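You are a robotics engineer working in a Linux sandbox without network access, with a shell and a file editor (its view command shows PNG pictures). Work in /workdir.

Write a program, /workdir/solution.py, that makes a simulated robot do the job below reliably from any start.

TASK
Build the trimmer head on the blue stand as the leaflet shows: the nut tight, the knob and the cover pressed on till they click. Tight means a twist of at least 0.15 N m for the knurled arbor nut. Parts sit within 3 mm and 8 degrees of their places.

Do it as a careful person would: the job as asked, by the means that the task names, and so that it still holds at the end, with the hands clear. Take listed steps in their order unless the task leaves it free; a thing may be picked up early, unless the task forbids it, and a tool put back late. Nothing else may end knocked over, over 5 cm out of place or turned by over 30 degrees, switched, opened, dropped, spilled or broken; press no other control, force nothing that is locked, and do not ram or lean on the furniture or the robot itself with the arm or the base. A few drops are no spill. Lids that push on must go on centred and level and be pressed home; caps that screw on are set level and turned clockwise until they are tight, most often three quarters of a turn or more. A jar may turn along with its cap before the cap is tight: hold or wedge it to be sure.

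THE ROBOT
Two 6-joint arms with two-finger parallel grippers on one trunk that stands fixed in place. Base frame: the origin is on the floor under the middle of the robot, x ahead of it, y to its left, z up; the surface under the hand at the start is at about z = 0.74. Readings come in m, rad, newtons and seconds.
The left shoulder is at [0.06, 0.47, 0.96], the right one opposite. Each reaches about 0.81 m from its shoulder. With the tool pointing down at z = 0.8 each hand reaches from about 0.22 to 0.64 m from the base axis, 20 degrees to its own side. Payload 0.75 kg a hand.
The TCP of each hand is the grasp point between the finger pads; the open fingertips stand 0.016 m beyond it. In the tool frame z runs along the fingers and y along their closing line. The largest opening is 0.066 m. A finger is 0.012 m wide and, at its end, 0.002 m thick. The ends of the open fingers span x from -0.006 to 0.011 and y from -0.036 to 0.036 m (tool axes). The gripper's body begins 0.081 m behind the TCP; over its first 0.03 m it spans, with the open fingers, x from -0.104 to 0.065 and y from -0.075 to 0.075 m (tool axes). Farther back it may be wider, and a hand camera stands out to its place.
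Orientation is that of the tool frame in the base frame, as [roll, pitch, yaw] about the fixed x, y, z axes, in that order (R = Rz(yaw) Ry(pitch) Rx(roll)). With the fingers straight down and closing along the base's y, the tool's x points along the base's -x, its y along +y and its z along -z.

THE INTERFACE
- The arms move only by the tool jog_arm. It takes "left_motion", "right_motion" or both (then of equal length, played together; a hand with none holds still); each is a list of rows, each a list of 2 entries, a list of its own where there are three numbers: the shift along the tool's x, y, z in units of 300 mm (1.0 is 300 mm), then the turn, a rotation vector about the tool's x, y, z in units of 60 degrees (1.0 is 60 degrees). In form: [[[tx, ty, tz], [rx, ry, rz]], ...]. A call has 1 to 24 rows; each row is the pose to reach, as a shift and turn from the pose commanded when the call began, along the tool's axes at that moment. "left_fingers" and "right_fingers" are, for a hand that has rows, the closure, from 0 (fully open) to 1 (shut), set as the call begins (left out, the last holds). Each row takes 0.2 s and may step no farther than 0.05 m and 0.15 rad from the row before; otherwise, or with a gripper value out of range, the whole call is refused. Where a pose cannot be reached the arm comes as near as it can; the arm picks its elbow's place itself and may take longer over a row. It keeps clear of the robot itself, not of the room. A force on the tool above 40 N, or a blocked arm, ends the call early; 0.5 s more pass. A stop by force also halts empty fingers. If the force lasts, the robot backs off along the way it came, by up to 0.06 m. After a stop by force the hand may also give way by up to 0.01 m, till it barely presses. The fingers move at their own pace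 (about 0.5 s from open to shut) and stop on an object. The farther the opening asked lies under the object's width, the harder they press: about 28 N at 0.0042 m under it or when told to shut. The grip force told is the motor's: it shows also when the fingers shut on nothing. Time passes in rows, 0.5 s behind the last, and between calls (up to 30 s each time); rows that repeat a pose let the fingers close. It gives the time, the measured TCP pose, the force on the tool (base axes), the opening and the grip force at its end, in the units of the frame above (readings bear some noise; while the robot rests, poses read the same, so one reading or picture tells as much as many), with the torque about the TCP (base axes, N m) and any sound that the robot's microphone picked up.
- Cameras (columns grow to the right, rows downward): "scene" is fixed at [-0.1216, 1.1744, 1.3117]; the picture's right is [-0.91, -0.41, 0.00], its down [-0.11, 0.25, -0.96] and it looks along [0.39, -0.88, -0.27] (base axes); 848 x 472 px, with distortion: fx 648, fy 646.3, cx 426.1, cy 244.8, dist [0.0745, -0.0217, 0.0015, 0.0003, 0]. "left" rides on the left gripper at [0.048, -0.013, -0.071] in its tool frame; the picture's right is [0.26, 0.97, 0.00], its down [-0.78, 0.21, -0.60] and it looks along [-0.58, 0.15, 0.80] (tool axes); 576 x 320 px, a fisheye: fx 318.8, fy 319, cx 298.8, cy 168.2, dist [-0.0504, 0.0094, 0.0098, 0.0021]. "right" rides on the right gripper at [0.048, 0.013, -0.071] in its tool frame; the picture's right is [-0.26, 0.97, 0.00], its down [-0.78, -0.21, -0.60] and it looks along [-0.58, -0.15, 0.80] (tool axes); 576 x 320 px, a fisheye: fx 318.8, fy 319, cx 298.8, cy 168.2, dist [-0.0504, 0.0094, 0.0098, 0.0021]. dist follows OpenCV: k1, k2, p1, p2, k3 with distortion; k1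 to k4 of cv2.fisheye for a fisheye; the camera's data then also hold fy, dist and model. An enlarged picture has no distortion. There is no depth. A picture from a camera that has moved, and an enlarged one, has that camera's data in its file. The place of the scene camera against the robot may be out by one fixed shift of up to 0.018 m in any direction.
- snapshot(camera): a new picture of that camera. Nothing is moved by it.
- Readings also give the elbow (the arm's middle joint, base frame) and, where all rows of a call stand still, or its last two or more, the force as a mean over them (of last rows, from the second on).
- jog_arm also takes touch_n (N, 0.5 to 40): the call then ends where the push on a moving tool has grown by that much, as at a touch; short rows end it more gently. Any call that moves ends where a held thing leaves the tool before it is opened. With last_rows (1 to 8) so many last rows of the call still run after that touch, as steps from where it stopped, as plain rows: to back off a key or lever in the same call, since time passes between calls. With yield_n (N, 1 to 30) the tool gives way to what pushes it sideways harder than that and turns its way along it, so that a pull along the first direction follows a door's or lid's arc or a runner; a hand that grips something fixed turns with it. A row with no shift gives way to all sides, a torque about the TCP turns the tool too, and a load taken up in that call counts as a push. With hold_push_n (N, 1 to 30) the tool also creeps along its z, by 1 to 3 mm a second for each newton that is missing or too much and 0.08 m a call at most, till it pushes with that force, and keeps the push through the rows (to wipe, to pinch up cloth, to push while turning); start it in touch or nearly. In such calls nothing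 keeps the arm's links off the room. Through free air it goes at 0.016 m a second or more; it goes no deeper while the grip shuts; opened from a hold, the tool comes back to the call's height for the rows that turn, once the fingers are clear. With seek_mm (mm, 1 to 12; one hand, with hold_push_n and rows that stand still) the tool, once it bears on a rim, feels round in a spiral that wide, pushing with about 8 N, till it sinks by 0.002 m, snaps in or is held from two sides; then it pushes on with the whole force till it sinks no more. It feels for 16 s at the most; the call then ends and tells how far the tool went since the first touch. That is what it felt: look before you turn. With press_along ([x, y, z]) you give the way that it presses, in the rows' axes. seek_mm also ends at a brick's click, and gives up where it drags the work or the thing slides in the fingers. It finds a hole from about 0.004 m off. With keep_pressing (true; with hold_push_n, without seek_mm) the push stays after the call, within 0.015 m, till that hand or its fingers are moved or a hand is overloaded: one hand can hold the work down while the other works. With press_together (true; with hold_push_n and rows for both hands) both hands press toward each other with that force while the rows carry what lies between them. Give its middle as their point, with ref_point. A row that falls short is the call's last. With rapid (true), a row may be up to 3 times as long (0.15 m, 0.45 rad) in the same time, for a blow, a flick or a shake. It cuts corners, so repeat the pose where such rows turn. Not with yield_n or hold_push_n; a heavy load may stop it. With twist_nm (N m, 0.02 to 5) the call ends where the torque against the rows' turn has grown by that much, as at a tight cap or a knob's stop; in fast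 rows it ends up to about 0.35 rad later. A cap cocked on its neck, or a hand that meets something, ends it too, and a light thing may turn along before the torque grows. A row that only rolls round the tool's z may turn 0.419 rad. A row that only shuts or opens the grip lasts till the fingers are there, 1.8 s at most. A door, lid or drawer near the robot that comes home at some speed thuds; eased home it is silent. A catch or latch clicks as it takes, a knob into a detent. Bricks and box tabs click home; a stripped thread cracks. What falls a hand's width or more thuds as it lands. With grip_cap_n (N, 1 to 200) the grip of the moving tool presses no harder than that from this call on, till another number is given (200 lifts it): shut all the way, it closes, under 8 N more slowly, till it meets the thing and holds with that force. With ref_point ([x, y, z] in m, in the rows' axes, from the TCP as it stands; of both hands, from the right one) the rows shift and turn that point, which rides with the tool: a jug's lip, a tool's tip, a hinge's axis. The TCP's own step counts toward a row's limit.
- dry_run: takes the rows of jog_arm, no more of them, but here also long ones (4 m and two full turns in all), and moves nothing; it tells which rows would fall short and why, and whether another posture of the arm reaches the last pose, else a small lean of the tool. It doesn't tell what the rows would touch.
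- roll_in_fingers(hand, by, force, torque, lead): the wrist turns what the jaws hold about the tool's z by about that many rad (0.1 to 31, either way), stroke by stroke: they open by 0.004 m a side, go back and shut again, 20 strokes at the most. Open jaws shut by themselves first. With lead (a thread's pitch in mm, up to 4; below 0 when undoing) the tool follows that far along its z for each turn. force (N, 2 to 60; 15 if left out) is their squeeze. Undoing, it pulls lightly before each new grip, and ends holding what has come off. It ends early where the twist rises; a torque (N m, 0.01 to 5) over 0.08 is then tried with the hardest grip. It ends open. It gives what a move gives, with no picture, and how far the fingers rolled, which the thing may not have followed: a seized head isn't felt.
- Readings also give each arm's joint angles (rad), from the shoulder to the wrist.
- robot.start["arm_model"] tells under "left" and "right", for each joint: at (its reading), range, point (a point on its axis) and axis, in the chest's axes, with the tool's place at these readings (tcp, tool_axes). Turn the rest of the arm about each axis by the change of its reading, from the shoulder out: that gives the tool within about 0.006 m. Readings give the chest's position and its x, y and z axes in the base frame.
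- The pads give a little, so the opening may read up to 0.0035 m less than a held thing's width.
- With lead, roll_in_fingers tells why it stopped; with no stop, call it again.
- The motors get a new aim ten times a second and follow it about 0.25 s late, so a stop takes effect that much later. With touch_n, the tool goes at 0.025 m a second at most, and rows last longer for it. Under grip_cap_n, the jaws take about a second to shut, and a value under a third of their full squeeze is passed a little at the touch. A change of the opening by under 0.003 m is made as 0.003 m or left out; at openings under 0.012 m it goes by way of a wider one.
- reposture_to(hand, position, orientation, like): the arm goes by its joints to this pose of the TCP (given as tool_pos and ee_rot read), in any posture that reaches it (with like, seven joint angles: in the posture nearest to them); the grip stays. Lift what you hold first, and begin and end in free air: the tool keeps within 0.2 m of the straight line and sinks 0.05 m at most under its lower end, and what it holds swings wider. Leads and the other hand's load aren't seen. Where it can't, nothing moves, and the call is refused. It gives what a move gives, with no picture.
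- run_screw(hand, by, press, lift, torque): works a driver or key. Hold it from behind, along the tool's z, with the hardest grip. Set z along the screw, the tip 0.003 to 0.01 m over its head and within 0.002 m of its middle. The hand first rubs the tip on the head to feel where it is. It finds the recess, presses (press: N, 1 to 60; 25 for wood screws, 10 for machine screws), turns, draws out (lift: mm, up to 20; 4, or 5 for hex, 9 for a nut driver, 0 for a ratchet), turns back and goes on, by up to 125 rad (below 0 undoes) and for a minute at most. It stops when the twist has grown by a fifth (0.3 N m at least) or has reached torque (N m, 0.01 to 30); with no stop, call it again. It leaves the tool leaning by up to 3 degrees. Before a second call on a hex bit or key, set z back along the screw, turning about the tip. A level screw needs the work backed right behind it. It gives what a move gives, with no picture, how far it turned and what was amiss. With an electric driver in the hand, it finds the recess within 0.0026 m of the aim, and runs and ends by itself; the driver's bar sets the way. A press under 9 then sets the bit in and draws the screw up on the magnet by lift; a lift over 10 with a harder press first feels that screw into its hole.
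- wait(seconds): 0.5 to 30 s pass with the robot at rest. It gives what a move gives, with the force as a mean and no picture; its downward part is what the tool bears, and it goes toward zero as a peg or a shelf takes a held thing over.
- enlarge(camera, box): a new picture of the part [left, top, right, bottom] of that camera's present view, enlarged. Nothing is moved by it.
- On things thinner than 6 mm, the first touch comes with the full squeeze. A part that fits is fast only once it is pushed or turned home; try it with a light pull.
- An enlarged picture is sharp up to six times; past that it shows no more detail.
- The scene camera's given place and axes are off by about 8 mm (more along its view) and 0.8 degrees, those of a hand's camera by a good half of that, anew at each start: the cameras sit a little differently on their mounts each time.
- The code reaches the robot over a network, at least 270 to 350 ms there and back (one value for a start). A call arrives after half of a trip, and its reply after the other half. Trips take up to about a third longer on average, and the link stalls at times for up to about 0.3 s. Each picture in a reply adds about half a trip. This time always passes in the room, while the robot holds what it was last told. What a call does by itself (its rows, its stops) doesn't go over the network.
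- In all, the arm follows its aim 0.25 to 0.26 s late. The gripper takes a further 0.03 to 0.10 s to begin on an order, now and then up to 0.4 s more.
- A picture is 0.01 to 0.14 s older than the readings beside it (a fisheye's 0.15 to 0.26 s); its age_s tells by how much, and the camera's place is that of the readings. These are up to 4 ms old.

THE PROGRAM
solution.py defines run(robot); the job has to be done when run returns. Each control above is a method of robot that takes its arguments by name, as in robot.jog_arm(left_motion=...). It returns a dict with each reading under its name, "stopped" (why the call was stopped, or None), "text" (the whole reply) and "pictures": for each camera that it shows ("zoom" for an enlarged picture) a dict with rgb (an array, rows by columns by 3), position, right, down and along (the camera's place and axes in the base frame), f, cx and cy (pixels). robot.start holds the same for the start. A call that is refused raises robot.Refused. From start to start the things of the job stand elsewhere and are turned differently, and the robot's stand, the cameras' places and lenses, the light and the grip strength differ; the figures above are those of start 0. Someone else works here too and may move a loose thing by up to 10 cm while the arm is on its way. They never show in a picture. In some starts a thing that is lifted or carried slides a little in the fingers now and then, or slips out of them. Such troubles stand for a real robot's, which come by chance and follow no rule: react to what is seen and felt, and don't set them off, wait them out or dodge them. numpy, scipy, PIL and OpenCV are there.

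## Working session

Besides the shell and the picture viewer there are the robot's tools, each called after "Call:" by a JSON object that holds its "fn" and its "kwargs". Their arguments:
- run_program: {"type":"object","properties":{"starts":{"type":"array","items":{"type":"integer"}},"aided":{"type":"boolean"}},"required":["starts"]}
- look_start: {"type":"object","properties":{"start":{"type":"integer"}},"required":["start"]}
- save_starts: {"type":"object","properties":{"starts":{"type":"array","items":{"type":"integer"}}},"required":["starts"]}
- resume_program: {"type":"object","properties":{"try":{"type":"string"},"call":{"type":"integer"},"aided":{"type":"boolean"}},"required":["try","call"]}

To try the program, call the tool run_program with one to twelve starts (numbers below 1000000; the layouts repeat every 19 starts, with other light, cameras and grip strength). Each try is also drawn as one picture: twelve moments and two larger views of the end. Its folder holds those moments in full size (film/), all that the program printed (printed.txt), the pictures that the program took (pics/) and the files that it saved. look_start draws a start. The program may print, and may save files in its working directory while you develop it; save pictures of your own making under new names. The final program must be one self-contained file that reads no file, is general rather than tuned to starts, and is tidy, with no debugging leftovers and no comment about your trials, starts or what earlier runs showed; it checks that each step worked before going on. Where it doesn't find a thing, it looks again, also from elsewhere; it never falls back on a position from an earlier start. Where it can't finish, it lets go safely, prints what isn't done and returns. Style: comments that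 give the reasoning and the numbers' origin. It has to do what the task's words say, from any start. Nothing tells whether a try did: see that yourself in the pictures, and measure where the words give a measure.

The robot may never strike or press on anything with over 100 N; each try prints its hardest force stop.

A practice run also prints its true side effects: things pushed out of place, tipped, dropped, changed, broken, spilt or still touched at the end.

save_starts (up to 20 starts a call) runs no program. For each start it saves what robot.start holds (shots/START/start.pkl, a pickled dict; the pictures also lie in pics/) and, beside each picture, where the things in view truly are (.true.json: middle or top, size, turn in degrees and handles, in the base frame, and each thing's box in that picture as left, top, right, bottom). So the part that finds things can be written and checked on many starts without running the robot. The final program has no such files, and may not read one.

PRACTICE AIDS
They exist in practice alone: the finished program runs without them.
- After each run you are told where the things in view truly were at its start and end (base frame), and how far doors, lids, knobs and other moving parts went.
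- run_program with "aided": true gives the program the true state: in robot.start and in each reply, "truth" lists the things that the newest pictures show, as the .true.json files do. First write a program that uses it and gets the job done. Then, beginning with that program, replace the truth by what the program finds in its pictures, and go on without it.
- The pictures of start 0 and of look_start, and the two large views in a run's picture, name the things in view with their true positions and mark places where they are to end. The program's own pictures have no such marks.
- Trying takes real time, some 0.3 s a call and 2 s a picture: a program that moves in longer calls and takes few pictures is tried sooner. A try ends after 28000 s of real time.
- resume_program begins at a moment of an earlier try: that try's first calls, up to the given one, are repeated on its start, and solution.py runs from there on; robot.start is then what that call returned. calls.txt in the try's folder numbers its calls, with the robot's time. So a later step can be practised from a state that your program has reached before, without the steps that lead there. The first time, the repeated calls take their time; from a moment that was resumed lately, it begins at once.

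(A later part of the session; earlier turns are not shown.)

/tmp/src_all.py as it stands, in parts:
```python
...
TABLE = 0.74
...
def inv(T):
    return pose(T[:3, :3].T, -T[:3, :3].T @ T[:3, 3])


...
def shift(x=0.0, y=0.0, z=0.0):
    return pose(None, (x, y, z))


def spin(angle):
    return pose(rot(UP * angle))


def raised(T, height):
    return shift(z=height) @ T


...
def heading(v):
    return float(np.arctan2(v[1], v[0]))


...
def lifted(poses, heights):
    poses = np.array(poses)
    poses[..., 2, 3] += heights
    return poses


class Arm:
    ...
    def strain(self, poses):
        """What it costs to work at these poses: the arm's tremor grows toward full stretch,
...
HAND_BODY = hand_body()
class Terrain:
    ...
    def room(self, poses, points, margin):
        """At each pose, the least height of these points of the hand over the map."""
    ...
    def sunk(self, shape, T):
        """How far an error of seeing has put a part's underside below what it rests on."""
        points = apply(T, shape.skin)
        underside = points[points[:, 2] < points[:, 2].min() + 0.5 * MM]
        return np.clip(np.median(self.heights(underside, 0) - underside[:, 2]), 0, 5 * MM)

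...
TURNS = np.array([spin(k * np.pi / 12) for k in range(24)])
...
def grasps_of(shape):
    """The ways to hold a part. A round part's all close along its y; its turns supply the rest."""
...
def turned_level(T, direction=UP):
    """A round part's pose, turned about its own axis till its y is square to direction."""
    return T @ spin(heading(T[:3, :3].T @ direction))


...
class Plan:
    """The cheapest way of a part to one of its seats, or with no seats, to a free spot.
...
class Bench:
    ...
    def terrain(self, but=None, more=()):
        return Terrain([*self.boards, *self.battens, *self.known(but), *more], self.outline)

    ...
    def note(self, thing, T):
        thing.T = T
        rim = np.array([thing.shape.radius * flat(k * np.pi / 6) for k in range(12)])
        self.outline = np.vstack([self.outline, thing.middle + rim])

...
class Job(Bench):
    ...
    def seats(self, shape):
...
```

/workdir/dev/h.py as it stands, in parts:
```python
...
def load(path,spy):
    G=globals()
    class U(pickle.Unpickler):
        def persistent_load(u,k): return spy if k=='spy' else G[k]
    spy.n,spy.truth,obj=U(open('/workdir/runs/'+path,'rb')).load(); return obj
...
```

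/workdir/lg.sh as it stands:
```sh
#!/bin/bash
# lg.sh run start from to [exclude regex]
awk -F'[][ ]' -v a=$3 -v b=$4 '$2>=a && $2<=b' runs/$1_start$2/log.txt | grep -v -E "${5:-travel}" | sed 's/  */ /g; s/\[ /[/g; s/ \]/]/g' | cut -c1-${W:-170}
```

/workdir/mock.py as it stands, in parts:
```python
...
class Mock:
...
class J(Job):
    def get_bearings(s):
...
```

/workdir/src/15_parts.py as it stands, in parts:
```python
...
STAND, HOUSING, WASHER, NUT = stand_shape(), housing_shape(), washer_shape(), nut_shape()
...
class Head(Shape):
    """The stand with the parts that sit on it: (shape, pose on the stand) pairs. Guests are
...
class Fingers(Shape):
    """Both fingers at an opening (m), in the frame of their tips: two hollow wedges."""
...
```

View /workdir/m.png

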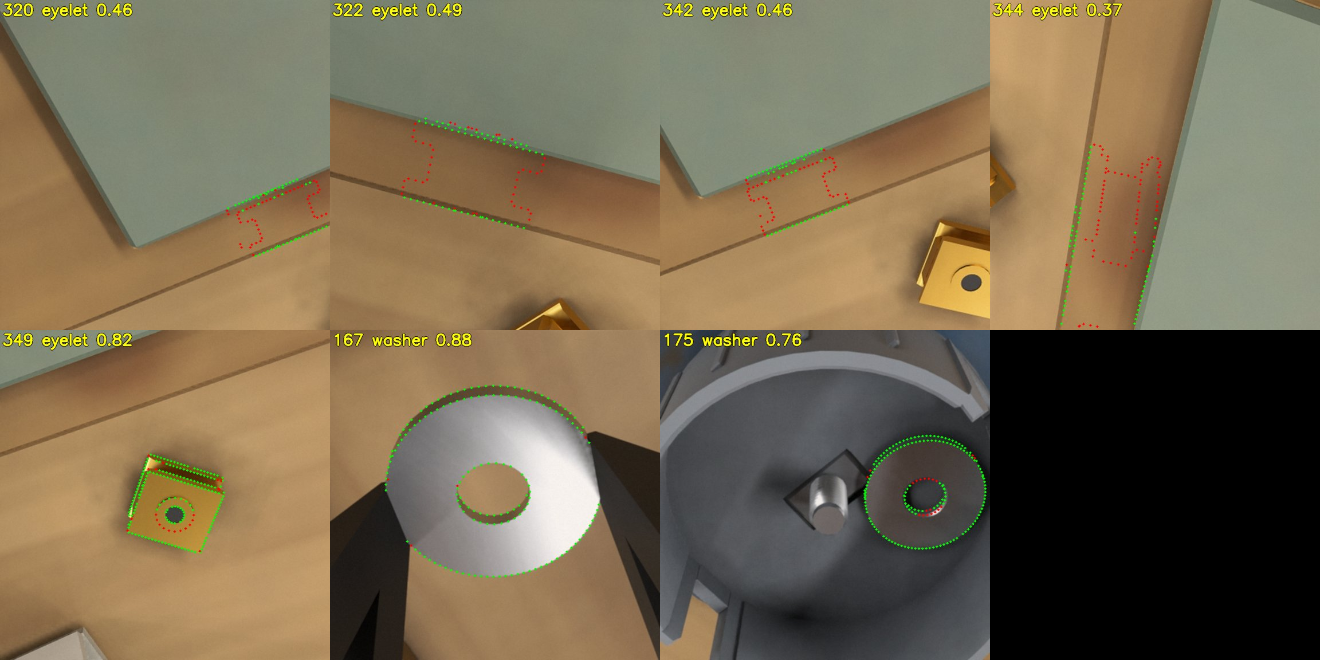

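```bash
cd /workdir && cat > t54.py <<'E'
import mock,sys,time
from mock import *
Plan.pick=mock._pick
def setup(run,start,call,hcall,k):
    n=start%19
    T=pickle.load(open(f'runs/{run}_start{start}/o_{call:04d}.pkl','rb'))['T']; H=pickle.load(open(f'runs/{run}_start{start}/o_{hcall:04d}.pkl','rb'))['T']
    r=Mock(n); j=J(r); j.n=n; j.get_bearings(); H=shift(H[0,3],H[1,3],TABLE)@spin(heading(H[:,0])); j.note(j.head,H)
    for p in list(j.loose[:k]):
        seat=j.seats(p.shape)[0]
        if p.shape is NUT: seat=raised(seat,-.009)
        j.loose.remove(p); j.head.shape=Head(j.head.shape.members+[(p.shape,inv(j.head.T)@seat)])
    part=j.loose[0]; j.note(part,T); return j,part
if __name__=='__main__':
  j,part=setup(sys.argv[1],*map(int,sys.argv[2:])); T=part.T; ter=j.terrain(part); print(T,ter.sunk(part.shape,T),j.head.T[:3,3])
  gs=grasps_of(part.shape); starts=turned_level(T)@TURNS if part.shape.round else T[None]; starts=lifted(starts,ter.sunk(part.shape,T)); out=[]
  for s0 in starts:
    for g in gs:
      p=s0@g.G
      if -p[2,2]>.47 and abs(p[2,1])<.35:
        s=[a.strain(p[None])[0] for a in j.arms]
        if np.isfinite(min(s)):
            b,f=ter.room(p[None],HAND_BODY,5)[0]*1e3,ter.room(p[None],Fingers(g.width+.007).skin,1)[0]*1e3
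            out.append((min(b,f),f'{g.width:.3f} {g.cost} z{p[:3,2]} x{p[:3,0]} {np.round(s,1)} body {b:.1f} fing {f:.1f} {p[:3,3]}'))
  for _,l in sorted(out)[::-1][:10]: print(l)
E
python3 t54.py 040 1333 351 315 3; python3 t54.py 040 1342 178 177 1; cat src/15_parts.py | sed -n 1,222p
```

```text
[[ 0.002 -0.82   0.572  0.584]
 [ 0.001  0.572  0.82   0.148]
 [-1.    -0.001  0.002  0.743]
 [ 0.     0.     0.     1.   ]] 0.0016021829042321967 [ 0.393 -0.04   0.74 ]
0.020 0.6 z[ 0.412 -0.285 -0.866] x[-0.709  0.496 -0.501] [0.3 inf] body -12.3 fing 2.4 [0.59  0.156 0.745]
0.020 0.0 z[ 0.412 -0.285 -0.866] x[-0.709  0.496 -0.501] [0.3 inf] body -17.2 fing -0.2 [0.591 0.155 0.742]
0.020 0.6 z[ 0.282 -0.195 -0.939] x[-0.77   0.538 -0.343] [ 0. inf] body -68.8 fing 3.2 [0.59  0.156 0.745]
0.020 0.0 z[ 0.282 -0.195 -0.939] x[-0.77   0.538 -0.343] [ 0. inf] body -74.5 fing 0.4 [0.591 0.156 0.742]
0.020 0.6 z[ 0.144 -0.098 -0.985] x[-0.807  0.563 -0.175] [ 1. inf] body -127.1 fing 4.1 [0.59  0.156 0.745]
0.020 0.0 z[ 0.144 -0.098 -0.985] x[-0.807  0.563 -0.175] [1.1 inf] body -130.0 fing 1.1 [0.59  0.156 0.742]
[[ 1.    -0.005  0.007  0.468]
 [ 0.005  1.    -0.001 -0.173]
 [-0.007  0.001  1.     0.776]
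 [ 0.     0.     0.     1.   ]] 0.0 [ 0.476 -0.197  0.74 ]
0.032 0.6 z[-0.066  0.337 -0.939] x[-0.161  0.925  0.344] [inf 0.1] body 22.1 fing -4.0 [ 0.468 -0.171  0.773]
0.032 0.6 z[-0.066  0.337 -0.939] x[-0.161  0.925  0.344] [inf 0.1] body 22.1 fing -4.0 [ 0.468 -0.171  0.773]
0.032 0.6 z[-0.066  0.337 -0.939] x[ 0.161 -0.925 -0.344] [inf 0.1] body 19.9 fing -4.0 [ 0.468 -0.171  0.773]
0.032 0.6 z[-0.066  0.337 -0.939] x[ 0.161 -0.925 -0.344] [inf 0.1] body 19.9 fing -4.0 [ 0.468 -0.171  0.773]
0.032 0.0 z[-0.066  0.337 -0.939] x[-0.161  0.925  0.344] [inf 0.1] body 20.6 fing -5.5 [ 0.468 -0.171  0.771]
0.032 0.0 z[-0.066  0.337 -0.939] x[-0.161  0.925  0.344] [inf 0.1] body 20.6 fing -5.5 [ 0.468 -0.171  0.771]
0.032 0.6 z[-0.037  0.172 -0.984] x[-0.17   0.97   0.175] [inf 0.1] body 44.4 fing -5.6 [ 0.468 -0.172  0.773]
0.032 0.6 z[-0.037  0.172 -0.984] x[-0.17   0.97   0.175] [inf 0.1] body 44.4 fing -5.6 [ 0.468 -0.172  0.773]
0.032 0.0 z[-0.037  0.172 -0.984] x[-0.17   0.97   0.175] [inf 0.1] body 43.0 fing -7.6 [ 0.468 -0.171  0.771]
0.032 0.0 z[-0.037  0.172 -0.984] x[-0.17   0.97   0.175] [inf 0.1] body 43.0 fing -7.6 [ 0.468 -0.171  0.771]

# The sizes below were measured by fitting the models to pictures taken from many sides.

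def stand_shape():
    s = Shape("stand", "blue", 2.5, fold=2)
    for r, z in (65.7, 2), (65.7, 14), (63.7, 16), (20.75, 16), (20.75, 29.4), (20.3, 30):
        s.ring(r, z)
    s.walls = [(20.75, 16, 29.4)]
    s.spacing = 1.2
    s.ring(3.95, 51.45)
    for x, y, z in (11, 5.95, 30), (11, 5.95, 33.4), (9.95, 4.95, 34.4):     # the key
        s.rectangle(x, y, z)
    s.tubes = [(0, 65.7, 0, 14), (0, 63.7, 0, 16), (0, 20.75, 0, 29.4), (0, 20.3, 0, 30),
               (0, 5, 0, 50.4), (0, 3.95, 0, 51.45)]
    s.boxes = [((-11, -5.95, 0), (11, 5.95, 33.4)), ((-9.95, -4.95, 0), (9.95, 4.95, 34.4))]
    return s


def housing_shape():
    """A cup with the key's hole in its floor and a slot at either end of its x."""
    s = Shape("housing", "grey", 2.2, fold=2)
    for r, z in (47.8, 42), (44.9, 42), (47.75, 0), (43.8, 5):
        s.ring(r, z, keep=lambda a: np.abs(np.sin(a)) > 0.3)
    s.spacing = 1.3
    for z in 0, 5:
        s.rectangle(11.4, 6.43, z)
    for x in -47.3, -43.35, 43.35, 47.3:
        s.path((x, 6.35, 39), (x, 6.35, 12.9), (x, -6.35, 12.9), (x, -6.35, 39))
    s.tubes = [(0, 47.75, 0, 5), (44.9, 47.75, 0, 42), (43.8, 47.75, 0, 40.5)]
    s.cuts = [((-11.4, -6.43, -5), (11.4, 6.43, 6)), ((-60, -6.35, 12.9), (60, 6.35, 60))]
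    return s


def washer_shape():
    s = Shape("washer", "grey", 1.0, rests=(UPRIGHT, UPSIDE_DOWN))
    s.either_end = True
    for r, z in (15.9, 3), (15.9, 0), (5.4, 3), (5.4, 0.65):
        s.ring(r, z)
    s.tubes = [(5.4, 15.9, 0.6, 3), (6, 15.9, 0, 3)]
    return s


def nut_shape():
    """Its bore is countersunk at the bottom."""
    s = Shape("nut", "brass", 0.9, rests=(UPRIGHT, UPSIDE_DOWN, *ON_X))
    s.ends_alike = True
    for r, z in (9.87, 16), (9.87, 0), (5.26, 16), (5.26, 1.05), (6.3, 0):
        s.ring(r, z)
    s.walls = [(10.16, 1, 15)]
    s.tubes = [(5.26, 10.16, 1, 15), (5.26, 9.87, 1, 16), (6.3, 9.87, 0, 16)]
    return s


def eyelet_shape():
    """An H in section; its two faces look along x, and its grooves widen at the bottom."""
    s = Shape("eyelet", "brass", 0.9, fold=2, rests=(UPRIGHT, UPSIDE_DOWN, *ON_X, *ON_Y))
    s.ends_alike = True
    a = np.arange(20) * np.pi / 10
    for i in 1, -1:
        s.path((i * 5, -9, 20), (i * 5, 9, 20))
        s.path((-2.45, i * 6, 20), (2.45, i * 6, 20))
        s.path((i * 5, -9, 0), (i * 5, 9, 0), (i * 3.3, 9, 0), (i * 3.3, -9, 0), (i * 5, -9, 0))
        for j in 1, -1:
            s.path((i * 5, j * 9, 0), (i * 5, j * 9, 20), (i * 2.45, j * 9, 20), (i * 2.45, j * 6, 20))
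            s.path((i * 2.45, j * 9, 20), (i * 2.45, j * 9, 1.5))
        for r in 2.4, 4.8:      # the boss on the face and the dark hole in it
            s.add(np.c_[0 * a + i * 5.65, r * np.cos(a), 10 + r * np.sin(a)],
                  np.c_[0 * a, -np.sin(a), np.cos(a)])
    s.rectangle(2.45, 5.2, 0)
    s.boxes = [((-5, -9, 0), (-3.3, 9, 20)), ((3.3, -9, 0), (5, 9, 20)),
               ((-5, -9, 1.5), (-2.45, 9, 20)), ((2.45, -9, 1.5), (5, 9, 20)),
               ((-5, -6, 1.5), (5, 6, 20)), ((-2.45, -5.2, 0), (2.45, 5.2, 20))]
    return s


class Spring(Shape):
    """Six turns of wire, closer at the ends. Its edges are the wire's two outlines."""

    RADIUS, WIRE = 12.35, 0.95
    TURNS, HEIGHTS = [0, 1, 5, 6], [1.05, 3.2, 24.8, 26.95]

    def __init__(self):
        super().__init__("spring", "wire", 3, fold=1, rests=(UPRIGHT, UPSIDE_DOWN, *ON_X))
        self.either_end = True
        self.sure = 0.33    # the shiny wire mirrors what is behind it, so fewer edges show
        t = (np.arange(150) + 0.5) / 25
        a = 2 * np.pi * t
        wire = np.c_[self.RADIUS * np.cos(a), self.RADIUS * np.sin(a), np.interp(t, self.TURNS, self.HEIGHTS)]
        self.add(wire, [unit(d) for d in np.gradient(wire, axis=0)])
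        self.tubes = [(self.RADIUS - self.WIRE, self.RADIUS + self.WIRE, 0, 28)]

    def edges(self, eye):
        aside = np.cross(self.tangents, eye - self.points)
        aside *= self.WIRE / np.linalg.norm(aside, axis=1, keepdims=True)
        return np.vstack([self.points + aside, self.points - aside]), np.vstack([self.tangents] * 2)

    def hides(self, P, grow):
        near = self.holds(P)
        x, y, z = P[near].T
        turns = (np.arctan2(y, x) / (2 * np.pi) % 1)[:, None] + np.arange(6)
        rise = np.abs(z[:, None] - np.interp(turns, self.TURNS, self.HEIGHTS)).min(1)
        near[near] = np.hypot(np.hypot(x, y) - self.RADIUS, rise) < self.WIRE + grow / 3
        return near


def spool_shape():
    s = Shape("spool", "black", 2)
    for r, z in (37.8, 0.2), (37.8, 3), (37.8, 18.1), (37.8, 21), (18.85, 21), (18.85, 41.5):
        s.ring(r, z)
    s.walls = [(18.85, 21, 41.5)]
    s.spacing = 1.3
    for r, z in (7.86, 41.5), (7.86, 48.35), (6.46, 50):      # the peg
        s.ring(r, z)
    s.tubes = [(0, 37.8, 0, 3), (0, 33, 0, 21), (0, 37.8, 18.1, 21), (0, 18.85, 0, 41.5),
               (0, 7.86, 0, 48.35), (0, 6.46, 0, 50)]
    return s


def knob_shape():
    s = Shape("knob", "purple", 1.5)
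    s.ring(16.76, 20.7)
    s.ring(19.73, 0.9)
    s.walls, s.brows = [(19.73, 1, 15.7)], [(19.73, 15.7)]
    s.tubes = [(0, 19.73, 0.9, 15.7), (0, 16.76, 0, 20.7)]
    return s


def cover_shape():
    s = Shape("cover", "purple", 2)
    for r, z in (48.8, 8.4), (48.8, 10), (26.35, 10), (26.35, 24), (21.3, 24), (21.3, 8.4):
        s.ring(r, z)
    s.walls = [(26.35, 10, 24)]
    s.tubes = [(21.3, 48.8, 8.4, 10), (22, 47.8, 7, 10), (21.3, 26.35, 8.4, 24), (41, 43.5, 0, 9)]
    return s


def slab(name, x, y, z):
    s = Shape(name, None, 1, fold=2)
    s.boxes = [((-x / 2, -y / 2, 0), (x / 2, y / 2, z))]
    return s


STAND, HOUSING, WASHER, NUT = stand_shape(), housing_shape(), washer_shape(), nut_shape()
EYELET, SPRING, SPOOL, KNOB, COVER = eyelet_shape(), Spring(), spool_shape(), knob_shape(), cover_shape()
# The parts lie on and round two green boards; the washer lies across a batten on one of them.
BOARD = slab("board", 222, 182, 9)
BOARD_TOP = TABLE + 9 * MM
BATTEN = slab("batten", 10, 44, 8)
LANE = slab("lane", 170, 170, 12)       # room that is kept free round the stand


class Head(Shape):
    """The stand with the parts that sit on it: (shape, pose on the stand) pairs. Guests are
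    parts whose seating is still to be seen; they only hide the others."""

    def __init__(self, members, guests=()):
        # Only the key and the empty slots show how the head is turned.
        super().__init__("stand", "blue", 1, fold=2 - [shape for shape, _ in members].count(EYELET))
        self.round = not self.fold
        self.members, self.solids = members, [*members, *guests]
        self.radius = STAND.radius
        self.skin = np.vstack([apply(T, shape.skin) for shape, T in self.solids])
        self.height = self.skin[:, 2].max()

    def place(self, shape):
        return next(T for member, T in self.members if member is shape)

    def edges(self, eye):
        points, tangents = [], []
        for shape, T in self.members:
            if shape in (STAND, HOUSING, COVER):    # the others are small or sit loosely
                P, D = shape.edges(apply(inv(T), eye * MM) / MM)
                points.append(apply(T, P * MM) / MM)
                tangents.append(D @ T[:3, :3].T)
        return np.vstack(points), np.vstack(tangents)

    def hides(self, P, grow):
        near = (np.hypot(P[..., 0], P[..., 1]) < self.radius / MM + 1) & (P[..., 2] < self.height / MM + 1)
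        Q = P[near] * MM
        near[near] = np.any([shape.hides(apply(inv(T), Q) / MM, grow) for shape, T in self.solids], 0)
        return near


class Fingers(Shape):
    """Both fingers at an opening (m), in the frame of their tips: two hollow wedges."""

    def __init__(self, opening):
        super().__init__("fingers", "black", 1.3, fold=1)
        self.half = opening / MM / 2
        self.height, self.extent = 0, 0.12
        for side in (-1, 1):
            def corner(x, z, out=0.0):
                return x, side * (self.half + out - 0.097 * z), z
            self.path(corner(-22.65, -51), corner(-5.05, 0), corner(5.05, 0), corner(14.25, -46))
            self.path(corner(-12.61, -51), corner(-1.08, -17.78), corner(4.62, -46))
            self.path(corner(5.05, 0, 1.65), corner(14.53, -46, 16.95))

    @staticmethod
    def section(back):
        """A wedge's bounds in x, and in y outward from the pad, so far behind its tip."""
        return -5.05 - 0.345 * back, 5.05 + 0.2 * back, 0.097 * back, 1.65 + 0.38 * back

    @cached_property
    def skin(self):
        back = np.r_[0:60:2.5, 60:100:8]
        far, near, inner, outer = self.section(back)
        near = near + np.interp(back, [42, 55, 75, 100], [0, 15, 12, 0])       # the knuckle
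        lines = [(x, y) for x in (far, near) for y in (inner, outer)] + [(0 * back, outer)]
        return np.vstack([np.c_[x, side * (self.half + y), -back] for side in (-1, 1) for x, y in lines]) * MM

    @cached_property
    def lumps(self):
        _, y, z = self.skin.T
        return [self.skin[(side * y > 0) & half] for side in (-1, 1) for half in (z > -0.043, z < -0.042)]

    def holds(self, P, grow=0.0):
        x, y, back = P[..., 0], np.abs(P[..., 1]) - self.half, -P[..., 2]
        far, near, inner, outer = self.section(back)
        wedge = (x > far - grow) & (x < near + grow)
        knuckle = np.hypot(x - 16, back - 60) < 15 + grow
        return (back > -grow) & (back < 100) & (wedge | knuckle) & (y > inner - grow) & (y < outer + grow)
```

```bash
cd /workdir && for f in $(grep -l "slipped" runs/0{31,32,33,34,36,37,38,39,40}_start*/log.txt); do echo "== $f"; grep -B7 -A8 "## !.*slipped" $f | grep -E "##|lower|examine|travel|STOP|see " | cut -c1-110 | sed 's/  */ /g' | awk '/slipped/{s=1} {if(!s){a[NR]=$0} else if(/slipped/){print a[NR-3]; print a[NR-2]; print a[NR-1]; print} else if(/lower|examine/) print}'; done | head -120
```

```text
== runs/031_start17/log.txt
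[166 465] lower |[ 0.4 0.9 11.1] F0 |[-0.1 0.2 8.8] F2 |[0.4 0.4 5. ] F1 |[ 1.2 -0.6 1.9] F2 |[-0.1 0.
[169 468] ## _0/50
[170 472] STOP/HEARD stopped in row 10 (left hand): the held thing left the tool; the commanded pose is now 
[171 474] ## !171 washer slipped out of the fingers!
[179 494] examine [ 554. -140. 746.5] was0.11/185 was0.35/130 NO
[181 498] examine [ 504. -172. 746.5] was0.09/175 was0.55/101 spr0.08/200 spr0.11/194 spr0.07/190 spr0.08
== runs/031_start7/log.txt
[86 225] travel l [391.5 -0. 766.3] miss [-1.9 3. -4.8] drift [ 1. -1. -2. 0. -2. 1.]
[94 244] lower |[-0. 0.6 17.3] F-0 |[ 0.2 -1.2 15.9] F3 |[-0.5 -0.2 12.3] F2 |[-0. -0.3 8.6] F1 |[-0. 
[96 248] STOP/HEARD stopped in row 5 (left hand): the held thing left the tool; the commanded pose is now th
[97 249] ## !97 nut slipped out of the fingers!
[103 260] examine [388. 0. 753.] nut0.86/153 eye0.22/172 eye0.30/140 err [-3.6 -0.5 0.7] tilt 0/0 yaw -0/
== runs/033_start202/log.txt
[477 1128] travel r [ 418.6 -317.7 807.8] miss [-0.9 -0.1 -1. ] drift [ 2. -1. -1. -0. 2. 2.]
[487 1152] lower |[-0.2 -0. 26.9] F0 |[ 0.1 0.5 24.1] F1 |[ 0.6 -0.1 22.2] F1 |[ 0.4 0.5 20. ] F2 |[ 0.9
[489 1157] STOP/HEARD stopped in row 6 (right hand): the held thing left the tool; the commanded pose is now
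[490 1158] ## !490 spool slipped out of the f!
[496 1168] examine [ 418. -320. 765.] spo0.71/461 spo0.72/456 err [-0.8 3.3 -0.1] tilt 0/0 yaw -0/-15
[512 1203] lower |[ 1. 0.2 29.1] F0 |[-0.6 -0.4 27.1] F1 |[-0.3 0. 25.1] F0 |[-0.1 -0.1 21.5] F2 |[-2.1



[517 1210] ## !517 spool slipped out of the f!
[523 1221] examine [ 416. -320. 765.] spo0.71/456 spo0.71/456 err [-0.6 3.5 -0.5] tilt 0/0 yaw -0/-14
== runs/033_start204/log.txt
[150 341] travel l [711.4 136.2 805.2] miss [-6. -1.4 -8.6] drift [-1. -5. 1. 2. -4. -1.]
[160 365] lower |[ 1. -0.9 25.9] F2 |[ 0.9 0. 22.1] F2 |[-0.1 -0.2 19. ] F2 |[-0.3 0.1 16.6] F1 |[-0.6 
[162 370] STOP/HEARD stopped in row 6 (left hand): the held thing left the tool; the commanded pose is now t
[163 370] ## !163 housing slipped out of the!
[170 385] examine [742. 174. 765.] hou0.40/529 hou0.58/495 hou0.80/487 hou0.80/485 err [-6.2 8.6 -3.3] tilt
[190 433] lower |[-0.1 -0.2 21.6] F-1 |[ 1.1 -0.2 22. ] F1 |[ 0.7 0.3 18. ] F0 |[ 0.5 -1. 17. ] F1 |[ 0.3



[193 439] ## !193 housing slipped out of the!
[199 449] examine [738. 164. 765.] hou0.57/505 hou0.81/491 err [-5.1 8.2 -2.4] tilt 8/8 yaw 1/-180
[295 671] lower |[-1.2 -1.3 13.2] F2 |[ 0.7 -0.2 11.6] F1 |[-0.1 -1.1 7.6] F1 |[ 1.7 -0.1 6.9] F2 |[ 0.3 



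[298 675] ## !298 washer slipped out of the !
[304 686] examine [636. 300. 746.5] was0.85/176 spr0.13/205 spr0.13/201 spr0.17/133 spr0.18/123 err [-5.2 
== runs/034_start209/log.txt
[114 283] travel l [536.9 309.4 800.3] miss [-0.2 1. -2. ] drift [ 1. -3. 2. -0. 0. 1.]
[122 302] lower |[-1.4 -0.1 18.8] F2 |[-1.7 1.1 15.6] F1 |[ 0.2 -0.6 14.6] F2 |[ 0. 0.2 11.7] F2 |[-0.3 
[124 306] STOP/HEARD stopped in row 5 (left hand): the held thing left the tool; the commanded pose is now t
[125 307] ## !125 housing slipped out of the!
[131 318] examine [532. 264. 765.] hou0.43/522 hou0.70/521 hou0.31/487 hou0.57/509 err [ 2.9 -10.8 -0.2] t
[351 794] lower |[ 1.9 -0.9 12.6] F1 |[ 2.1 -0.6 10.8] F1 |[ 1.6 -0.2 9.1] F2 |[ 1.7 -0.5 5.8] F1 |[ 3.3 



[356 801] ## !356 eyelet slipped out of the !
[362 813] examine [368. 136. 755.] eye0.77/193 nut0.32/77 nut0.37/88 err [ 1.3 -6.8 -0. ] tilt 90/90 yaw -47
[618 1378] lower |[ 0.8 1.9 17.2] F0 |[ 0. 1.6 14.7] F2 |[-1.3 -0.8 10.8] F2 |[-0.7 0.8 7. ] F2 |[0.5 



[623 1386] ## !623 cover slipped out of the f!
[629 1397] examine [ 400. -266. 757.] cov0.87/434 err [-7.9 -8.6 -0.1] tilt 0/0 yaw -0/-89
== runs/034_start211/log.txt
[142 363] lower |[-0.6 -0.9 21.9] F0 |[ 0.2 0.1 19.1] F2 |[-0.2 -0.1 16.4] F1 |[-0.7 0.1 13.1] F1 |[-0.9 
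[144 368] STOP/HEARD stopped in row 6 (right hand): the held thing left the tool; the commanded pose is now 
[145 369] STOP/HEARD stopped (right hand): the held thing left the tool; the commanded pose is now the measu
[145 369] ## !145 housing slipped out of the!
[151 379] examine [ 318. -126. 765.] hou0.41/524 hou0.72/518 hou0.30/515 hou0.52/514 err [ 9. -0.6 0.2] t
== runs/034_start214/log.txt
[522 1155] travel r [590.9 -90.8 807.6] miss [-4.6 -2.1 -6.2] drift [-1. -2. 2. 5. -8. -4.]
[533 1182] lower |[-0. -0.4 25.5] F-0 |[-0.4 -0.4 22. ] F2 |[-1.6 -1.2 17.8] F2 |[-0.6 0.6 18.2] F2 |[ 0.
[535 1186] STOP/HEARD stopped in row 6 (right hand): the held thing left the tool; the commanded pose is now
[536 1187] ## !536 spool slipped out of the f!
[542 1198] examine [582. -94. 765.] spo0.81/452 err [3.6 8.8 0.3] tilt 0/0 yaw -0/-82
== runs/034_start242/log.txt
[148 374] travel l [746.4 207.4 805.1] miss [-3.8 2.6 -9.7] drift [ 2. -3. -6. -1. -3. 2.]
[155 391] lower |[ 0.5 -0.8 16.1] F2 |[ 0.8 -0.5 11.7] F0 |[ 0.4 -1.1 8.2] F1 |[ 0.5 -0.3 6.5] F1 |[ 0.1 
[157 395] STOP/HEARD stopped in row 6 (left hand): the held thing left the tool; the commanded pose is now t
[158 396] ## !158 housing slipped out of the!
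[165 410] examine [734. 164. 765.] hou0.28/517 hou0.58/477 hou0.43/458 hou0.54/459 err [ 0.1 -2.6 -4. ] tilt
[495 1121] lower |[-0.3 0.3 30.5] F0 |[ 0. 0.7 27.6] F1 |[ 0.6 0.6 25.5] F0 |[-1.2 0.2 22. ] F1 |[-0.1



[498 1126] ## !498 spool slipped out of the f!
[504 1137] examine [ 502. -126. 765.] spo0.74/455 err [-5.6 -2.7 -0.9] tilt 0/0 yaw 0/-37
[519 1171] lower |[-0.9 -0.9 25.4] F-2 |[-1. -0.3 22.6] F2 |[-0.7 0.9 20.6] F0 |[-0. 0.7 18.4] F1 |[-1.



[524 1180] ## !524 spool slipped out of the f!
[530 1191] examine [464. -58. 765.] spo0.78/442 err [-4.7 -4.1 -1.3] tilt 9/9 yaw -0/-12



[658 1469] ## !658 knob slipped out of the fi!
[666 1492] examine [ 646. -244. 755.3] kno0.26/165 kno0.31/150 NO
== runs/036_start583/log.txt
[180 418] travel l [436.6 213.6 775. ] miss [-0.2 2.7 -3.3] drift [ 2. -5. 1. 1. -4. -2.]
[190 442] lower |[ 0.2 -0.5 18.8] F-0 |[ 1. -0.4 17.2] F1 |[ 2.1 -1.5 16.9] F1 |[ 0.1 -0.9 12.7] F2 |[ 1.5
[192 446] STOP/HEARD stopped in row 6 (left hand): the held thing left the tool; the commanded pose is now t
[193 447] ## !193 nut slipped out of the fin!
[199 458] examine [438. 212. 753.] nut0.86/157 eye0.25/196 eye0.32/127 yes
[213 491] lower |[-0.7 0.1 18.8] F2 |[ 0.2 -0.6 16.7] F1 |[-0.1 -0.2 13. ] F1 |[-0.4 -0.5 10. ] F2 |[ 0.3 



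[216 496] ## !216 nut slipped out of the fin!
[222 507] examine [436. 210. 753.] nut0.82/153 eye0.23/158 eye0.29/142 yes
== runs/037_start771/log.txt
[473 1146] lower |[-0.5 0.5 28.8] F1 |[-0.6 -0.1 26.1] F2 |[-0.5 -0.8 22.5] F2 |[ 0.7 -0.5 20.9] F3 |[-0. 
[476 1149] ## >3
[477 1153] STOP/HEARD stopped in row 6 (right hand): the held thing left the tool; the commanded pose is now
[478 1154] ## !478 spool slipped out of the f!
[484 1164] examine [ 386. -148. 765.] spo0.79/460 yes
== runs/038_start953/log.txt
[520 1215] travel r [ 534.8 -324.5 781.4] miss [-0.9 0.5 0.3] drift [ 0. 1. -3. -1. 1. 0.]
[527 1232] lower |[ 0. -0. 14.9] F2 |[-0.6 -0.2 11.8] F2 |[0.3 0.5 9. ] F3 |[-1.8 0.5 4.7] F1 |[-1.8 -0
[529 1236] STOP/HEARD stopped in row 6 (right hand): the held thing left the tool; the commanded pose is now
[530 1237] ## !530 cover slipped out of the f!
[536 1248] examine [ 524. -322. 757.] cov0.85/433 yes
```

```bash
cd /workdir && W=200 ./lg.sh 040 1333 130 142 xx; echo; W=200 ./lg.sh 040 1347 103 115 xx; echo; W=330 ./lg.sh 040 1331 90 97 xx; echo;  W=330 ./lg.sh 040 1338 91 97 xx
```

```text
[130 337] lower |[-0.3 0.8 23.1] F-1 |[-1.3 0. 19.8] F3 |[-0.2 0.6 15.9] F1 |[-0.8 0.6 13.5] F1 |[-0.8 0.2 10.8] F2 |[0.4 0.6 8.6] F2 |[-2.8 0.8 4.1] F2 |[-0.8 0.7 1.8] F2 |[-0.7 1.3 -1.1] F1
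[131 339] grip 3.9 29.1 [0.9 -1.3 0.6]
[133 341] held hou0.16/264 hou0.35/268 d [6. -8.1 13.6 3.6 0.6 -0.] w 3.0 
[133 341] ## >21
[134 345] STOP/HEARD stopped in row 9 (left hand): the held thing left the tool; the commanded pose is now the measured one []
[135 346] anchor [-0.2 0.2 -0.1 0.1 0.1 -0.] 1.0 s
[135 346] ## !135 housing slipped out of the!
[135 346] travel l [418.1 43.1 890.7] miss [20.7 40.8 -0.3] drift [-2. -5. 1. 2. -2. -1.]
[137 351] travel l [389. 133.6 1009.4] miss [-0.2 1.2 0.9] drift [-2. -5. 1. 2. -2. -1.]
[139 352] glance pic 42
[140 356] travel l [454.1 107.8 876.6] miss [1.1 1.6 -1.] drift [0. -4. -1. 2. -1. -0.]
[141 356] examine [508. 80. 765.] hou0.29/521 hou0.80/513 yes
[142 360] travel l [350.1 0.7 875.2] miss [-3.4 -2.7 1.5] drift [-3. -3. -0. 1. -1. 1.]

[103 300] lower |[-0.4 0.6 26.1] F0 |[-1.9 0.7 20.4] F2 |[-1.9 0.6 18.5] F1 |[-0.6 -0.4 17.6] F1 |[-0.2 0.3 14.2] F1 |[-0.5 0.4 8.6] F2 |[-0.9 0.7 4.4] F2 |[-1.5 1.2 1.6] F2 |[-1.2 -0.1 0.] F1
[104 301] grip 4.2 32.4 [-1.3 1.2 1.7]
[106 303] held hou0.73/226 d [-0.8 0.3 1.4 -0.9 -0.1 -1.2] w 4.2 
[106 303] ## >39
[107 307] STOP/HEARD stopped in row 10 (left hand): the held thing left the tool; the commanded pose is now the measured one []
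[108 308] anchor [-0.1 0.6 -0.2 0.2 -0.1 0.1] 1.0 s
[108 308] ## !108 housing slipped out of the!
[108 308] travel l [378. -111.1 841.5] miss [71.8 112.8 5.2] drift [2. -3. -3. -1. 2. 0.]
[111 318] travel l [310. 470. 1030.] miss [0.4 -1. -0.] drift [-0. -3. -2. -1. 1. 0.]
[112 324] travel r [339.1 -71.7 1002.] miss [-1.9 1.8 1.2] drift [-4. -3. 8. 0. -5. 2.]
[113 324] glance pic 38
[114 330] travel r [310. -470. 1030.] miss [0.7 -0.6 -0.2] drift [-2. -3. 8. -0. -4. 2.]

[90 259] tips [509.3 -5.4 760.5] F [12. -4.8 0.1] w 41.0
[91 260] tips [506.3 -4.7 760.7] F [8.5 2. 1.3] w 41.0
[92 262] tips [505. -4.3 760.5] F [14.3 2.1 3.6] w 40.9
[93 263] tips [504.6 -4.2 760.6] F [11.6 5.8 3.] w 40.9
[94 265] STOP/HEARD stopped in row 3 (left hand): the arm was blocked; the commanded pose is now the measured one []
[95 266] anchor [-0. -0.1 -0.1 -0. -0. 0.] 1.0 s
[95 266] ## !95 arm was blocked; the comm!
[95 266] tips [500.2 -7.2 759.8] F [3.9 -3.2 3.] w 40.9
[96 267] tips [500.2 -7.2 759.8] F [4.4 -1.4 2.3] w 40.9

[91 254] tips [490.7 -18.1 760.1] F [14.2 -7. -0.6] w 41.1
[92 256] tips [486.9 -17.3 760.] F [4.3 8. 1.1] w 41.1
[93 257] tips [486.7 -17.5 760.] F [13.7 4.3 3.1] w 41.1
[94 259] tips [486.6 -17.6 760.1] F [12.6 8. 3.9] w 41.1
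[95 260] STOP/HEARD stopped in row 3 (left hand): the arm was blocked; the commanded pose is now the measured one []
[96 262] anchor [0. 0. 0. 0. 0. 0.] 1.0 s
[96 262] ## !96 arm was blocked; the comm!
[96 262] tips [475.8 -24. 758.4] F [1.5 -2. -0.3] w 40.8
[97 263] tips [475.8 -24. 758.4] F [2.1 -2.4 -0.1] w 40.8
```

```bash
cd /workdir && W=520 ./lg.sh 040 1339 116 200 'travel'; echo; W=520 ./lg.sh 040 1344 140 245 'travel'
```

```text
[135 397] lower |[-0.4 0.8 25.3] F-1 |[-0.5 0.2 24.1] F1 |[-0.8 -0.3 21.4] F1 |[-1.3 0.1 18.] F-0 |[-1.3 0.1 15.4] F1 |[-1.8 0.5 9.6] F-0 |[0.2 -1.1 7.8] F2 |[0.6 -1.2 7.7] F1 |[0.5 -2.6 6.5] F4* |[1.8 -2. 6.9] F2 |[1.5 -2.8 6.7] F4* |[0.5 -3.1 5.2] F4* |[-0.3 -2.4 4.8] F3 |[0.2 -3.2 5.] F3* |[-1. -3.2 3.8] F4* |[-0.7 -3.3 4.2] F5 |[0.5 -3.5 5.4] F4* |[-0.1 -2.7 5.7] F4* |[0.1 -2.4 5.7] F3* |[0.4 -3.3 5.3] F6*
[138 409] lower |[0.2 -3.1 5.8] F3 |[0.2 -3.2 6.] F4* |[0.6 -3.1 6.5] F4*
[142 426] lower |[0.4 -2.6 6.] F3 |[-0.1 -2.6 5.5] F6* |[0.2 -2.8 5.3] F3* |[-0.1 -3.5 4.7] F5*
[144 433] lower |[-0.7 -3.4 5.7] F5 |[0.2 -2.7 5.8] F4*
[149 453] lower |[0.5 -2.2 6.5] F4 |[-0.3 -2.6 5.9] F3* |[-0.8 -2.2 4.8] F4* |[-0.7 -2.1 5.4] F4 |[-0.3 -2. 5.1] F4*
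[150 454] ## !150 housing stops 5 mm above i!
[151 454] held hou0.51/211 hou0.74/213 d [-2.6 -0. 0.8 -0.2 -3.8 -0.1] w 3.8 
[151 454] ## >35
[153 458] see l sta0.69/402 d [0.4 -1.1 0.2 -0. -0.1 -0.6] 
[155 462] held hou0.73/218 d [0.3 -0.1 0.2 0.1 0.1 -0.3] w 3.8 
[169 511] lower |[-0.3 1.5 25.2] F0 |[-0.1 0.1 23.9] F1 |[-1.3 0. 21.2] F1 |[-1.1 -1.2 21.2] F1 |[-1.9 0.5 15.] F1* |[-2.8 0.4 9.4] F0 |[-2.4 -0.4 7.] F3 |[-1.7 -1.5 6.9] F2 |[0.3 -2. 5.7] F3* |[-0.1 -1.6 5.4] F3 |[-0.6 -1.5 5.] F5* |[-0.5 -2.2 4.6] F5* |[-0.6 -2. 4.4] F5* |[-1. -2.7 3.9] F5*
[172 523] lower |[-1.2 -2. 3.8] F3 |[-0.8 -2.4 4.2] F5* |[-0.8 -2.6 4.4] F5*
[175 535] lower |[-0.3 -2.9 4.7] F2 |[-0.6 -2.5 4.4] F4* |[-0.5 -2.5 4.4] F8*
[178 547] lower |[-1.1 -2. 3.9] F2 |[-1.1 -2.3 3.7] F6* |[-1.1 -2.5 3.7] F7*
[182 564] lower |[-0.2 -3.8 5.7] F3 |[-1.1 -3. 5.2] F3* |[0.2 -4.5 5.4] F6* |[-0.3 -4.5 5.2] F4*
[183 566] ## !183 housing stops 5 mm above i!
[184 566] held hou0.74/216 d [-1.1 0.3 -0.4 -0.2 -1. 0.9] w 3.8 
[184 566] ## _34
[186 572] held hou0.73/215 d [0.3 -0.3 0.2 0.2 0.1 -0.3] w 3.8 
[199 604] lower |[1.2 0.4 17.] F-2 |[1.9 -1.3 17.1] F-0 |[1.9 -1.2 16.1] F0 |[1.5 -0.7 14.3] F-0 |[1.2 0.1 12.3] F0 |[0.4 -0.4 10.5] F2 |[1.8 -0.7 7.4] F1 |[2. -1.6 5.8] F-0 |[2.1 -0.7 4.] F0 |[2.5 -1.9 2.3] F0 |[2.2 -2.6 1.8] F1 |[3.5 -4.1 1.] F3 |[3.2 -3.7 0.9] F5

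[140 384] see l sta0.63/382 sta0.53/351 sta0.63/379 d [0.1 -2.4 1. -0. -0.1 -0.4] 
[142 388] held hou0.53/206 hou0.54/205 d [0.2 0. 0.3 2.2 0.1 -0.5] w 4.8 
[144 390] held hou0.38/139 hou0.50/212 d [-0. 0.3 -0.2 1.3 -1.8 0.7] w 4.8 
[157 423] lower |[-0.8 -0.2 29.2] F-1 |[-0.6 -1.6 27.6] F1 |[-1.2 -0.1 24.2] F1 |[-0.3 -1.1 22.8] F0 |[-0.7 -0.7 20.3] F1 |[-0. -1.4 18.1] F0 |[-0.6 -0.9 16.3] F1 |[-0.5 0.6 14.1] F1 |[-0.4 -1.5 9.2] F1 |[-1. 0.2 3.3] F1 |[-1. -0.7 0.7] F1 |[-0.8 0.4 -0.1] F2 |[-0.6 -0.1 -0.7] F2
[163 436] see l sta0.54/335 sta0.54/337 sta0.46/334 sta0.55/339 d [0.5 2.3 -1.5 0.1 0.1 -0.7] 
[164 436] see l hou0.35/494 hou0.46/483 hou0.29/486 hou0.41/488 hou0.36/477 hou0.46/490 d [-3.9 -2.1 2.7 5.4 -2.7 4.1] 
[164 436] ## hou:l6
[166 447] see l hou0.77/465 hou0.77/468 d [-0.2 -0.8 0.4 0.3 -4.8 2.3] 
[178 476] lower |[0.6 0.1 31.] F1 |[0.4 0.2 28.4] F2 |[-0.8 0.4 25.6] F1 |[-0.2 0. 23.3] F0 |[0.7 -0.2 20.6] F2 |[0.6 -0.7 15.3] F2 |[1.1 -0.5 11.2] F2 |[0.2 -0.3 5.7] F1 |[-0.2 -0.2 3.1] F2 |[-0.5 0.2 -0.3] F-0
[179 478] grip 3.7 33.3 [-3.4 3. 0.1]
[181 480] held hou0.72/261 d [0.4 -0.4 -0.1 0.3 -0.2 -1.] w 3.7 
[181 480] ## >1
[183 483] see l sta0.74/297 d [-0.2 0.4 0.4 -0. 0. 0.9] 
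[185 486] held hou0.74/259 d [0.2 -0.1 0.1 0.1 0. -0.2] w 3.7 
[198 529] lower |[0.1 0. 27.1] F0 |[0.6 -0.4 24.7] F1 |[-0.5 -0.4 21.3] F0 |[0.3 0.1 18.6] F0 |[-0.9 0.2 15.4] F1 |[-0.4 0.6 10.1] F1 |[-0.6 0.6 4.9] F0 |[0.7 0.4 3.2] F3 |[1.9 -1.1 3.3] F3 |[1.9 -1.6 3.] F5* |[2.2 -1. 2.8] F5* |[3.2 -0.2 2.5] F8* |[3.4 -0.2 2.3] F7*
[200 536] lower |[2.8 0.6 2.] F5 |[2.3 0.3 2.1] F4*
[203 548] lower |[1.9 -0.4 2.1] F4 |[1.9 -0.2 2.1] F3* |[2.2 -0.7 2.] F6*
[206 561] lower |[2.2 0.8 2.1] F6 |[2.2 -0.5 2.1] F3* |[2. -0.5 1.6] F5*
[211 569] see l sta0.55/337 sta0.56/335 sta0.52/333 sta0.56/335 d [-0. -0.5 -0.5 0.1 -0. -1.3] 
[212 569] see l hou0.36/501 hou0.45/496 hou0.27/472 hou0.68/501 hou0.48/500 hou0.77/500 d [2.1 1.3 2.6 -5.3 7.2 6.5] 
[212 569] ## hou:l9
[214 581] see l hou0.82/337 hou0.82/337 d [-0.8 1. -0.1 -0.2 0.1 -0.] 
[227 613] lower |[-0.2 0.4 28.3] F-1 |[1.2 -1.3 27.4] F2 |[0.5 -0.4 24.1] F1 |[0.8 -0.4 22.7] F2 |[0.3 0.2 20.6] F1 |[0.3 -0.8 18.2] F2 |[0.4 -0.2 12.] F2 |[1.2 -0.8 8.2] F1 |[0.4 0.1 5.5] F0 |[0.5 -0.3 2.1] F1 |[0.2 0.2 -1.1] F1
[228 615] grip 3.9 33.0 [-2.2 1.8 -1.2]
[230 617] held hou0.68/160 hou0.68/159 d [-0.6 0.2 0.1 0.2 -0.1 -1.6] w 3.9 
[230 617] ## _0
[232 626] held hou0.71/158 d [-0.1 0.2 0.2 -0.4 -0.1 -0.2] w 3.9 
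[241 649] lower |[-0.5 -0.2 12.9] F-2 |[0.6 -0.1 11.] F1 |[-0. -0.2 8.] F-0 |[0.6 -0.9 6.4] F1 |[-0. -0.3 2.9] F1 |[0.5 -0.6 0.1] F1 |[0.9 -1.1 -1.2] F1 |[0.4 -0.6 -2.1] F4 |[0.6 -1. -2.] F4
```

```bash
cd /workdir && W=200 ./lg.sh 040 1344 112 140 'travel|tips'; echo; W=420 ./lg.sh 040 1344 242 300 'travel'; python3 - <<'E'
import cv2,numpy as np,glob,pickle
def m(fs,out,n=3,s=400):
    ims=[cv2.resize(cv2.imread(f),(s,s)) for f in fs]
    while len(ims)%n: ims.append(np.zeros_like(ims[0]))
    cv2.imwrite(out,np.vstack([np.hstack(ims[i:i+n]) for i in range(0,len(ims),n)]))
for f in sorted(glob.glob('runs/040_start1344/o_*.pkl')):
    d=pickle.load(open(f,'rb')); T=d['T']
    if 100<int(f[-8:-4])<300: print(f[-8:-4],d['name'],(T[:3,3]*1e3).round(1),np.degrees(np.arctan2(T[1,0],T[0,0])).round(1),np.degrees(np.arccos(T[2,2])).round(1))
m([f'runs/040_start1344/o_{k:04d}.jpg' for k in (140,142,144,163,166,212)],'m.png',3,420)
E
```

```text
[116 323] see l sta0.76/604 sta0.77/607 d [-0.2 -0.4 -0.8 -0. -0.1 -9.2] 
[116 323] dragged [-95.3 67.6 -0.8]
[118 326] see l sta0.76/599 sta0.76/605 d [-0.1 -0.3 0.3 0. 0.1 -0.6] 
[120 331] see l hou0.83/458 hou0.83/458 d [-0.1 0. 0. -0. -0. 0.] 
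[120 331] ## hou:l44
[123 340] see l hou0.73/466 hou0.73/466 d [-0.5 -2.1 -0.6 -0.2 -0.1 -0.2] 
[133 365] lower |[0.6 0.6 18.5] F2 |[-0.4 -0.1 13.8] F2 |[1.4 -0.3 13.3] F1 |[-0.6 -0.3 8.8] F2 |[-0.2 -0.4 7.1] F2 |[-0.1 -0.1 4.4] F2 |[0.9 -0.8 3.1] F2 |[0.2 -1. 0.2] F0
[134 367] grip 4.8 33.2 [4.6 -2.1 -0.8]
[136 369] held hou0.42/182 hou0.48/201 d [0.8 -2.1 2.3 -0.2 4.2 -1.3] w 4.8 
[136 369] ## >51
[140 384] see l sta0.63/382 sta0.53/351 sta0.63/379 d [0.1 -2.4 1. -0. -0.1 -0.4] 

[246 657] see l sta0.76/600 sta0.76/609 d [-0.1 0.5 0.2 -0. 0. 1.4] 
[248 661] see l hou0.78/526 hou0.78/526 d [-0.3 -0.3 1.9 -0.5 -0. -1.] 
[248 661] ## hou:l0
[250 665] see l hou0.73/354 hou0.73/355 d [0.1 0.2 -1.2 -0.1 -0.1 -0.1] 
[261 692] lower |[1. -0.3 23.1] F2 |[1. 0. 20.5] F2 |[-1.8 0.5 17.2] F2 |[0. -0.3 15.6] F1 |[-0.1 -0.3 12.7] F2 |[-0.4 0. 9.9] F1 |[-0.6 0.8 5.] F2 |[0.6 -0.1 2.7] F1 |[0.4 0.4 -1.] F2
[262 694] grip 3.7 32.9 [-0.4 -0.4 -0.1]
[264 696] held hou0.70/200 hou0.70/200 d [-0.5 0.2 0.5 -0.2 -0.1 0.2] w 3.7 
[264 696] ## >0
[266 700] see l sta0.69/346 d [0.1 0.5 -0.1 0. 0. 0.4] 
[268 704] held hou0.76/197 d [0.1 0.2 0.2 -0.3 0. -0.] w 3.7 
[279 732] lower |[-0.3 -0.9 29.1] F-1 |[0.2 -0.8 26.4] F0 |[0.2 -0.8 23.3] F0 |[-0.1 -0.6 19.7] F-0 |[0.4 -1.3 17.3] F1 |[-0.8 -0.5 14.1] F0 |[0.1 -1.1 10.1] F1 |[0.1 0.2 4.2] F0 |[0.1 -0.6 1.9] F1 |[0. -0.4 -0.5] F1 |[0. -0.9 -0.5] F3
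[284 740] see l sta0.67/337 sta0.67/335 d [-0.3 -0.5 0.1 0. 0. -0.4] 
[285 740] see l hou0.78/485 hou0.78/485 d [0.2 -0.2 -0.3 -0. 0.1 -0.1] 
[285 740] MOUNTED housing [0.1 -0.3 29.7] tilt 0.1 yaw -0.1
[287 746] see l was0.82/177 d [0.2 -0. 0.1 -0. 0. 0.] 
[287 746] ## was:l10
[289 750] see l was0.86/178 d [0.4 -0.3 -0.6 -0. 0. 0.] 
[296 766] lower |[-1.3 0.1 10.] F2 |[-0.5 -0.1 9.] F2 |[-0.4 -0.3 5.2] F1 |[0.4 0.2 2.2] F1 |[-0.9 -0.2 -1.8] F2
[297 768] grip 30.8 32.7 [1.6 -0.6 -0.9]
[299 770] held was0.85/173 d [-0.3 0. -0.7 0.1 0.3 -0.] w 30.8 
[299 770] ## >10
0116 stand [440.1  92.9 740.2] -145.5 0.4
0118 stand [440.   92.6 740.5] 35.2 0.2
0120 housing [730.7 174.1 746.6] 2.4 10.7
0123 housing [730.1 172.  746. ] 2.1 10.5
0136 housing [731.  174.2 781.4] 2.7 7.2
0140 stand [439.9  90.3 741.7] 34.3 0.2
0142 housing [439.9  93.2 796.5] 36.7 1.0
0144 housing [439.   88.1 800.2] 35.1 2.0
0163 stand [440.6  92.4 740.6] 32.6 0.6
0164 housing [436.6  90.4 772.7] 37.7 6.0
0166 housing [436.3  89.6 773.1] 40.4 9.2
0181 housing [435.6  92.  814. ] 41.6 9.1
0183 stand [440.1  92.4 740.4] 34.8 0.9
0185 housing [440.7  92.2 799.6] 34.8 0.2
0211 stand [440.4  92.4 740.4] 34.6 0.8
0212 housing [442.3  93.7 772.6] 40.0 8.9
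0214 housing [441.5  94.7 772.5] 40.0 9.1
0230 housing [442.4  97.1 814.6] 42.0 8.7
0232 housing [473.1 230.4 753.5] 0.6 0.7
0246 stand [440.2  92.8 740.2] -145.6 0.2
0248 housing [469.8 229.6 739.9] -1.1 0.3
0250 housing [469.9 229.7 738.6] -1.3 0.3
0264 housing [469.4 232.2 779.9] -1.0 0.5
0266 stand [440.2  93.3 740.1] 35.3 0.0
0268 housing [443.6  97.8 798.6] 35.8 0.5
0284 stand [440.   92.8 740.3] 34.9 0.2
0285 housing [440.1  92.5 769.9] 34.8 0.2
0287 washer [629.9 298.2 755.4] 0.0 0.4
0289 washer [630.3 297.9 754.9] 0.0 0.5
0299 washer [629.2 297.6 797.1] 0.2 0.9
```

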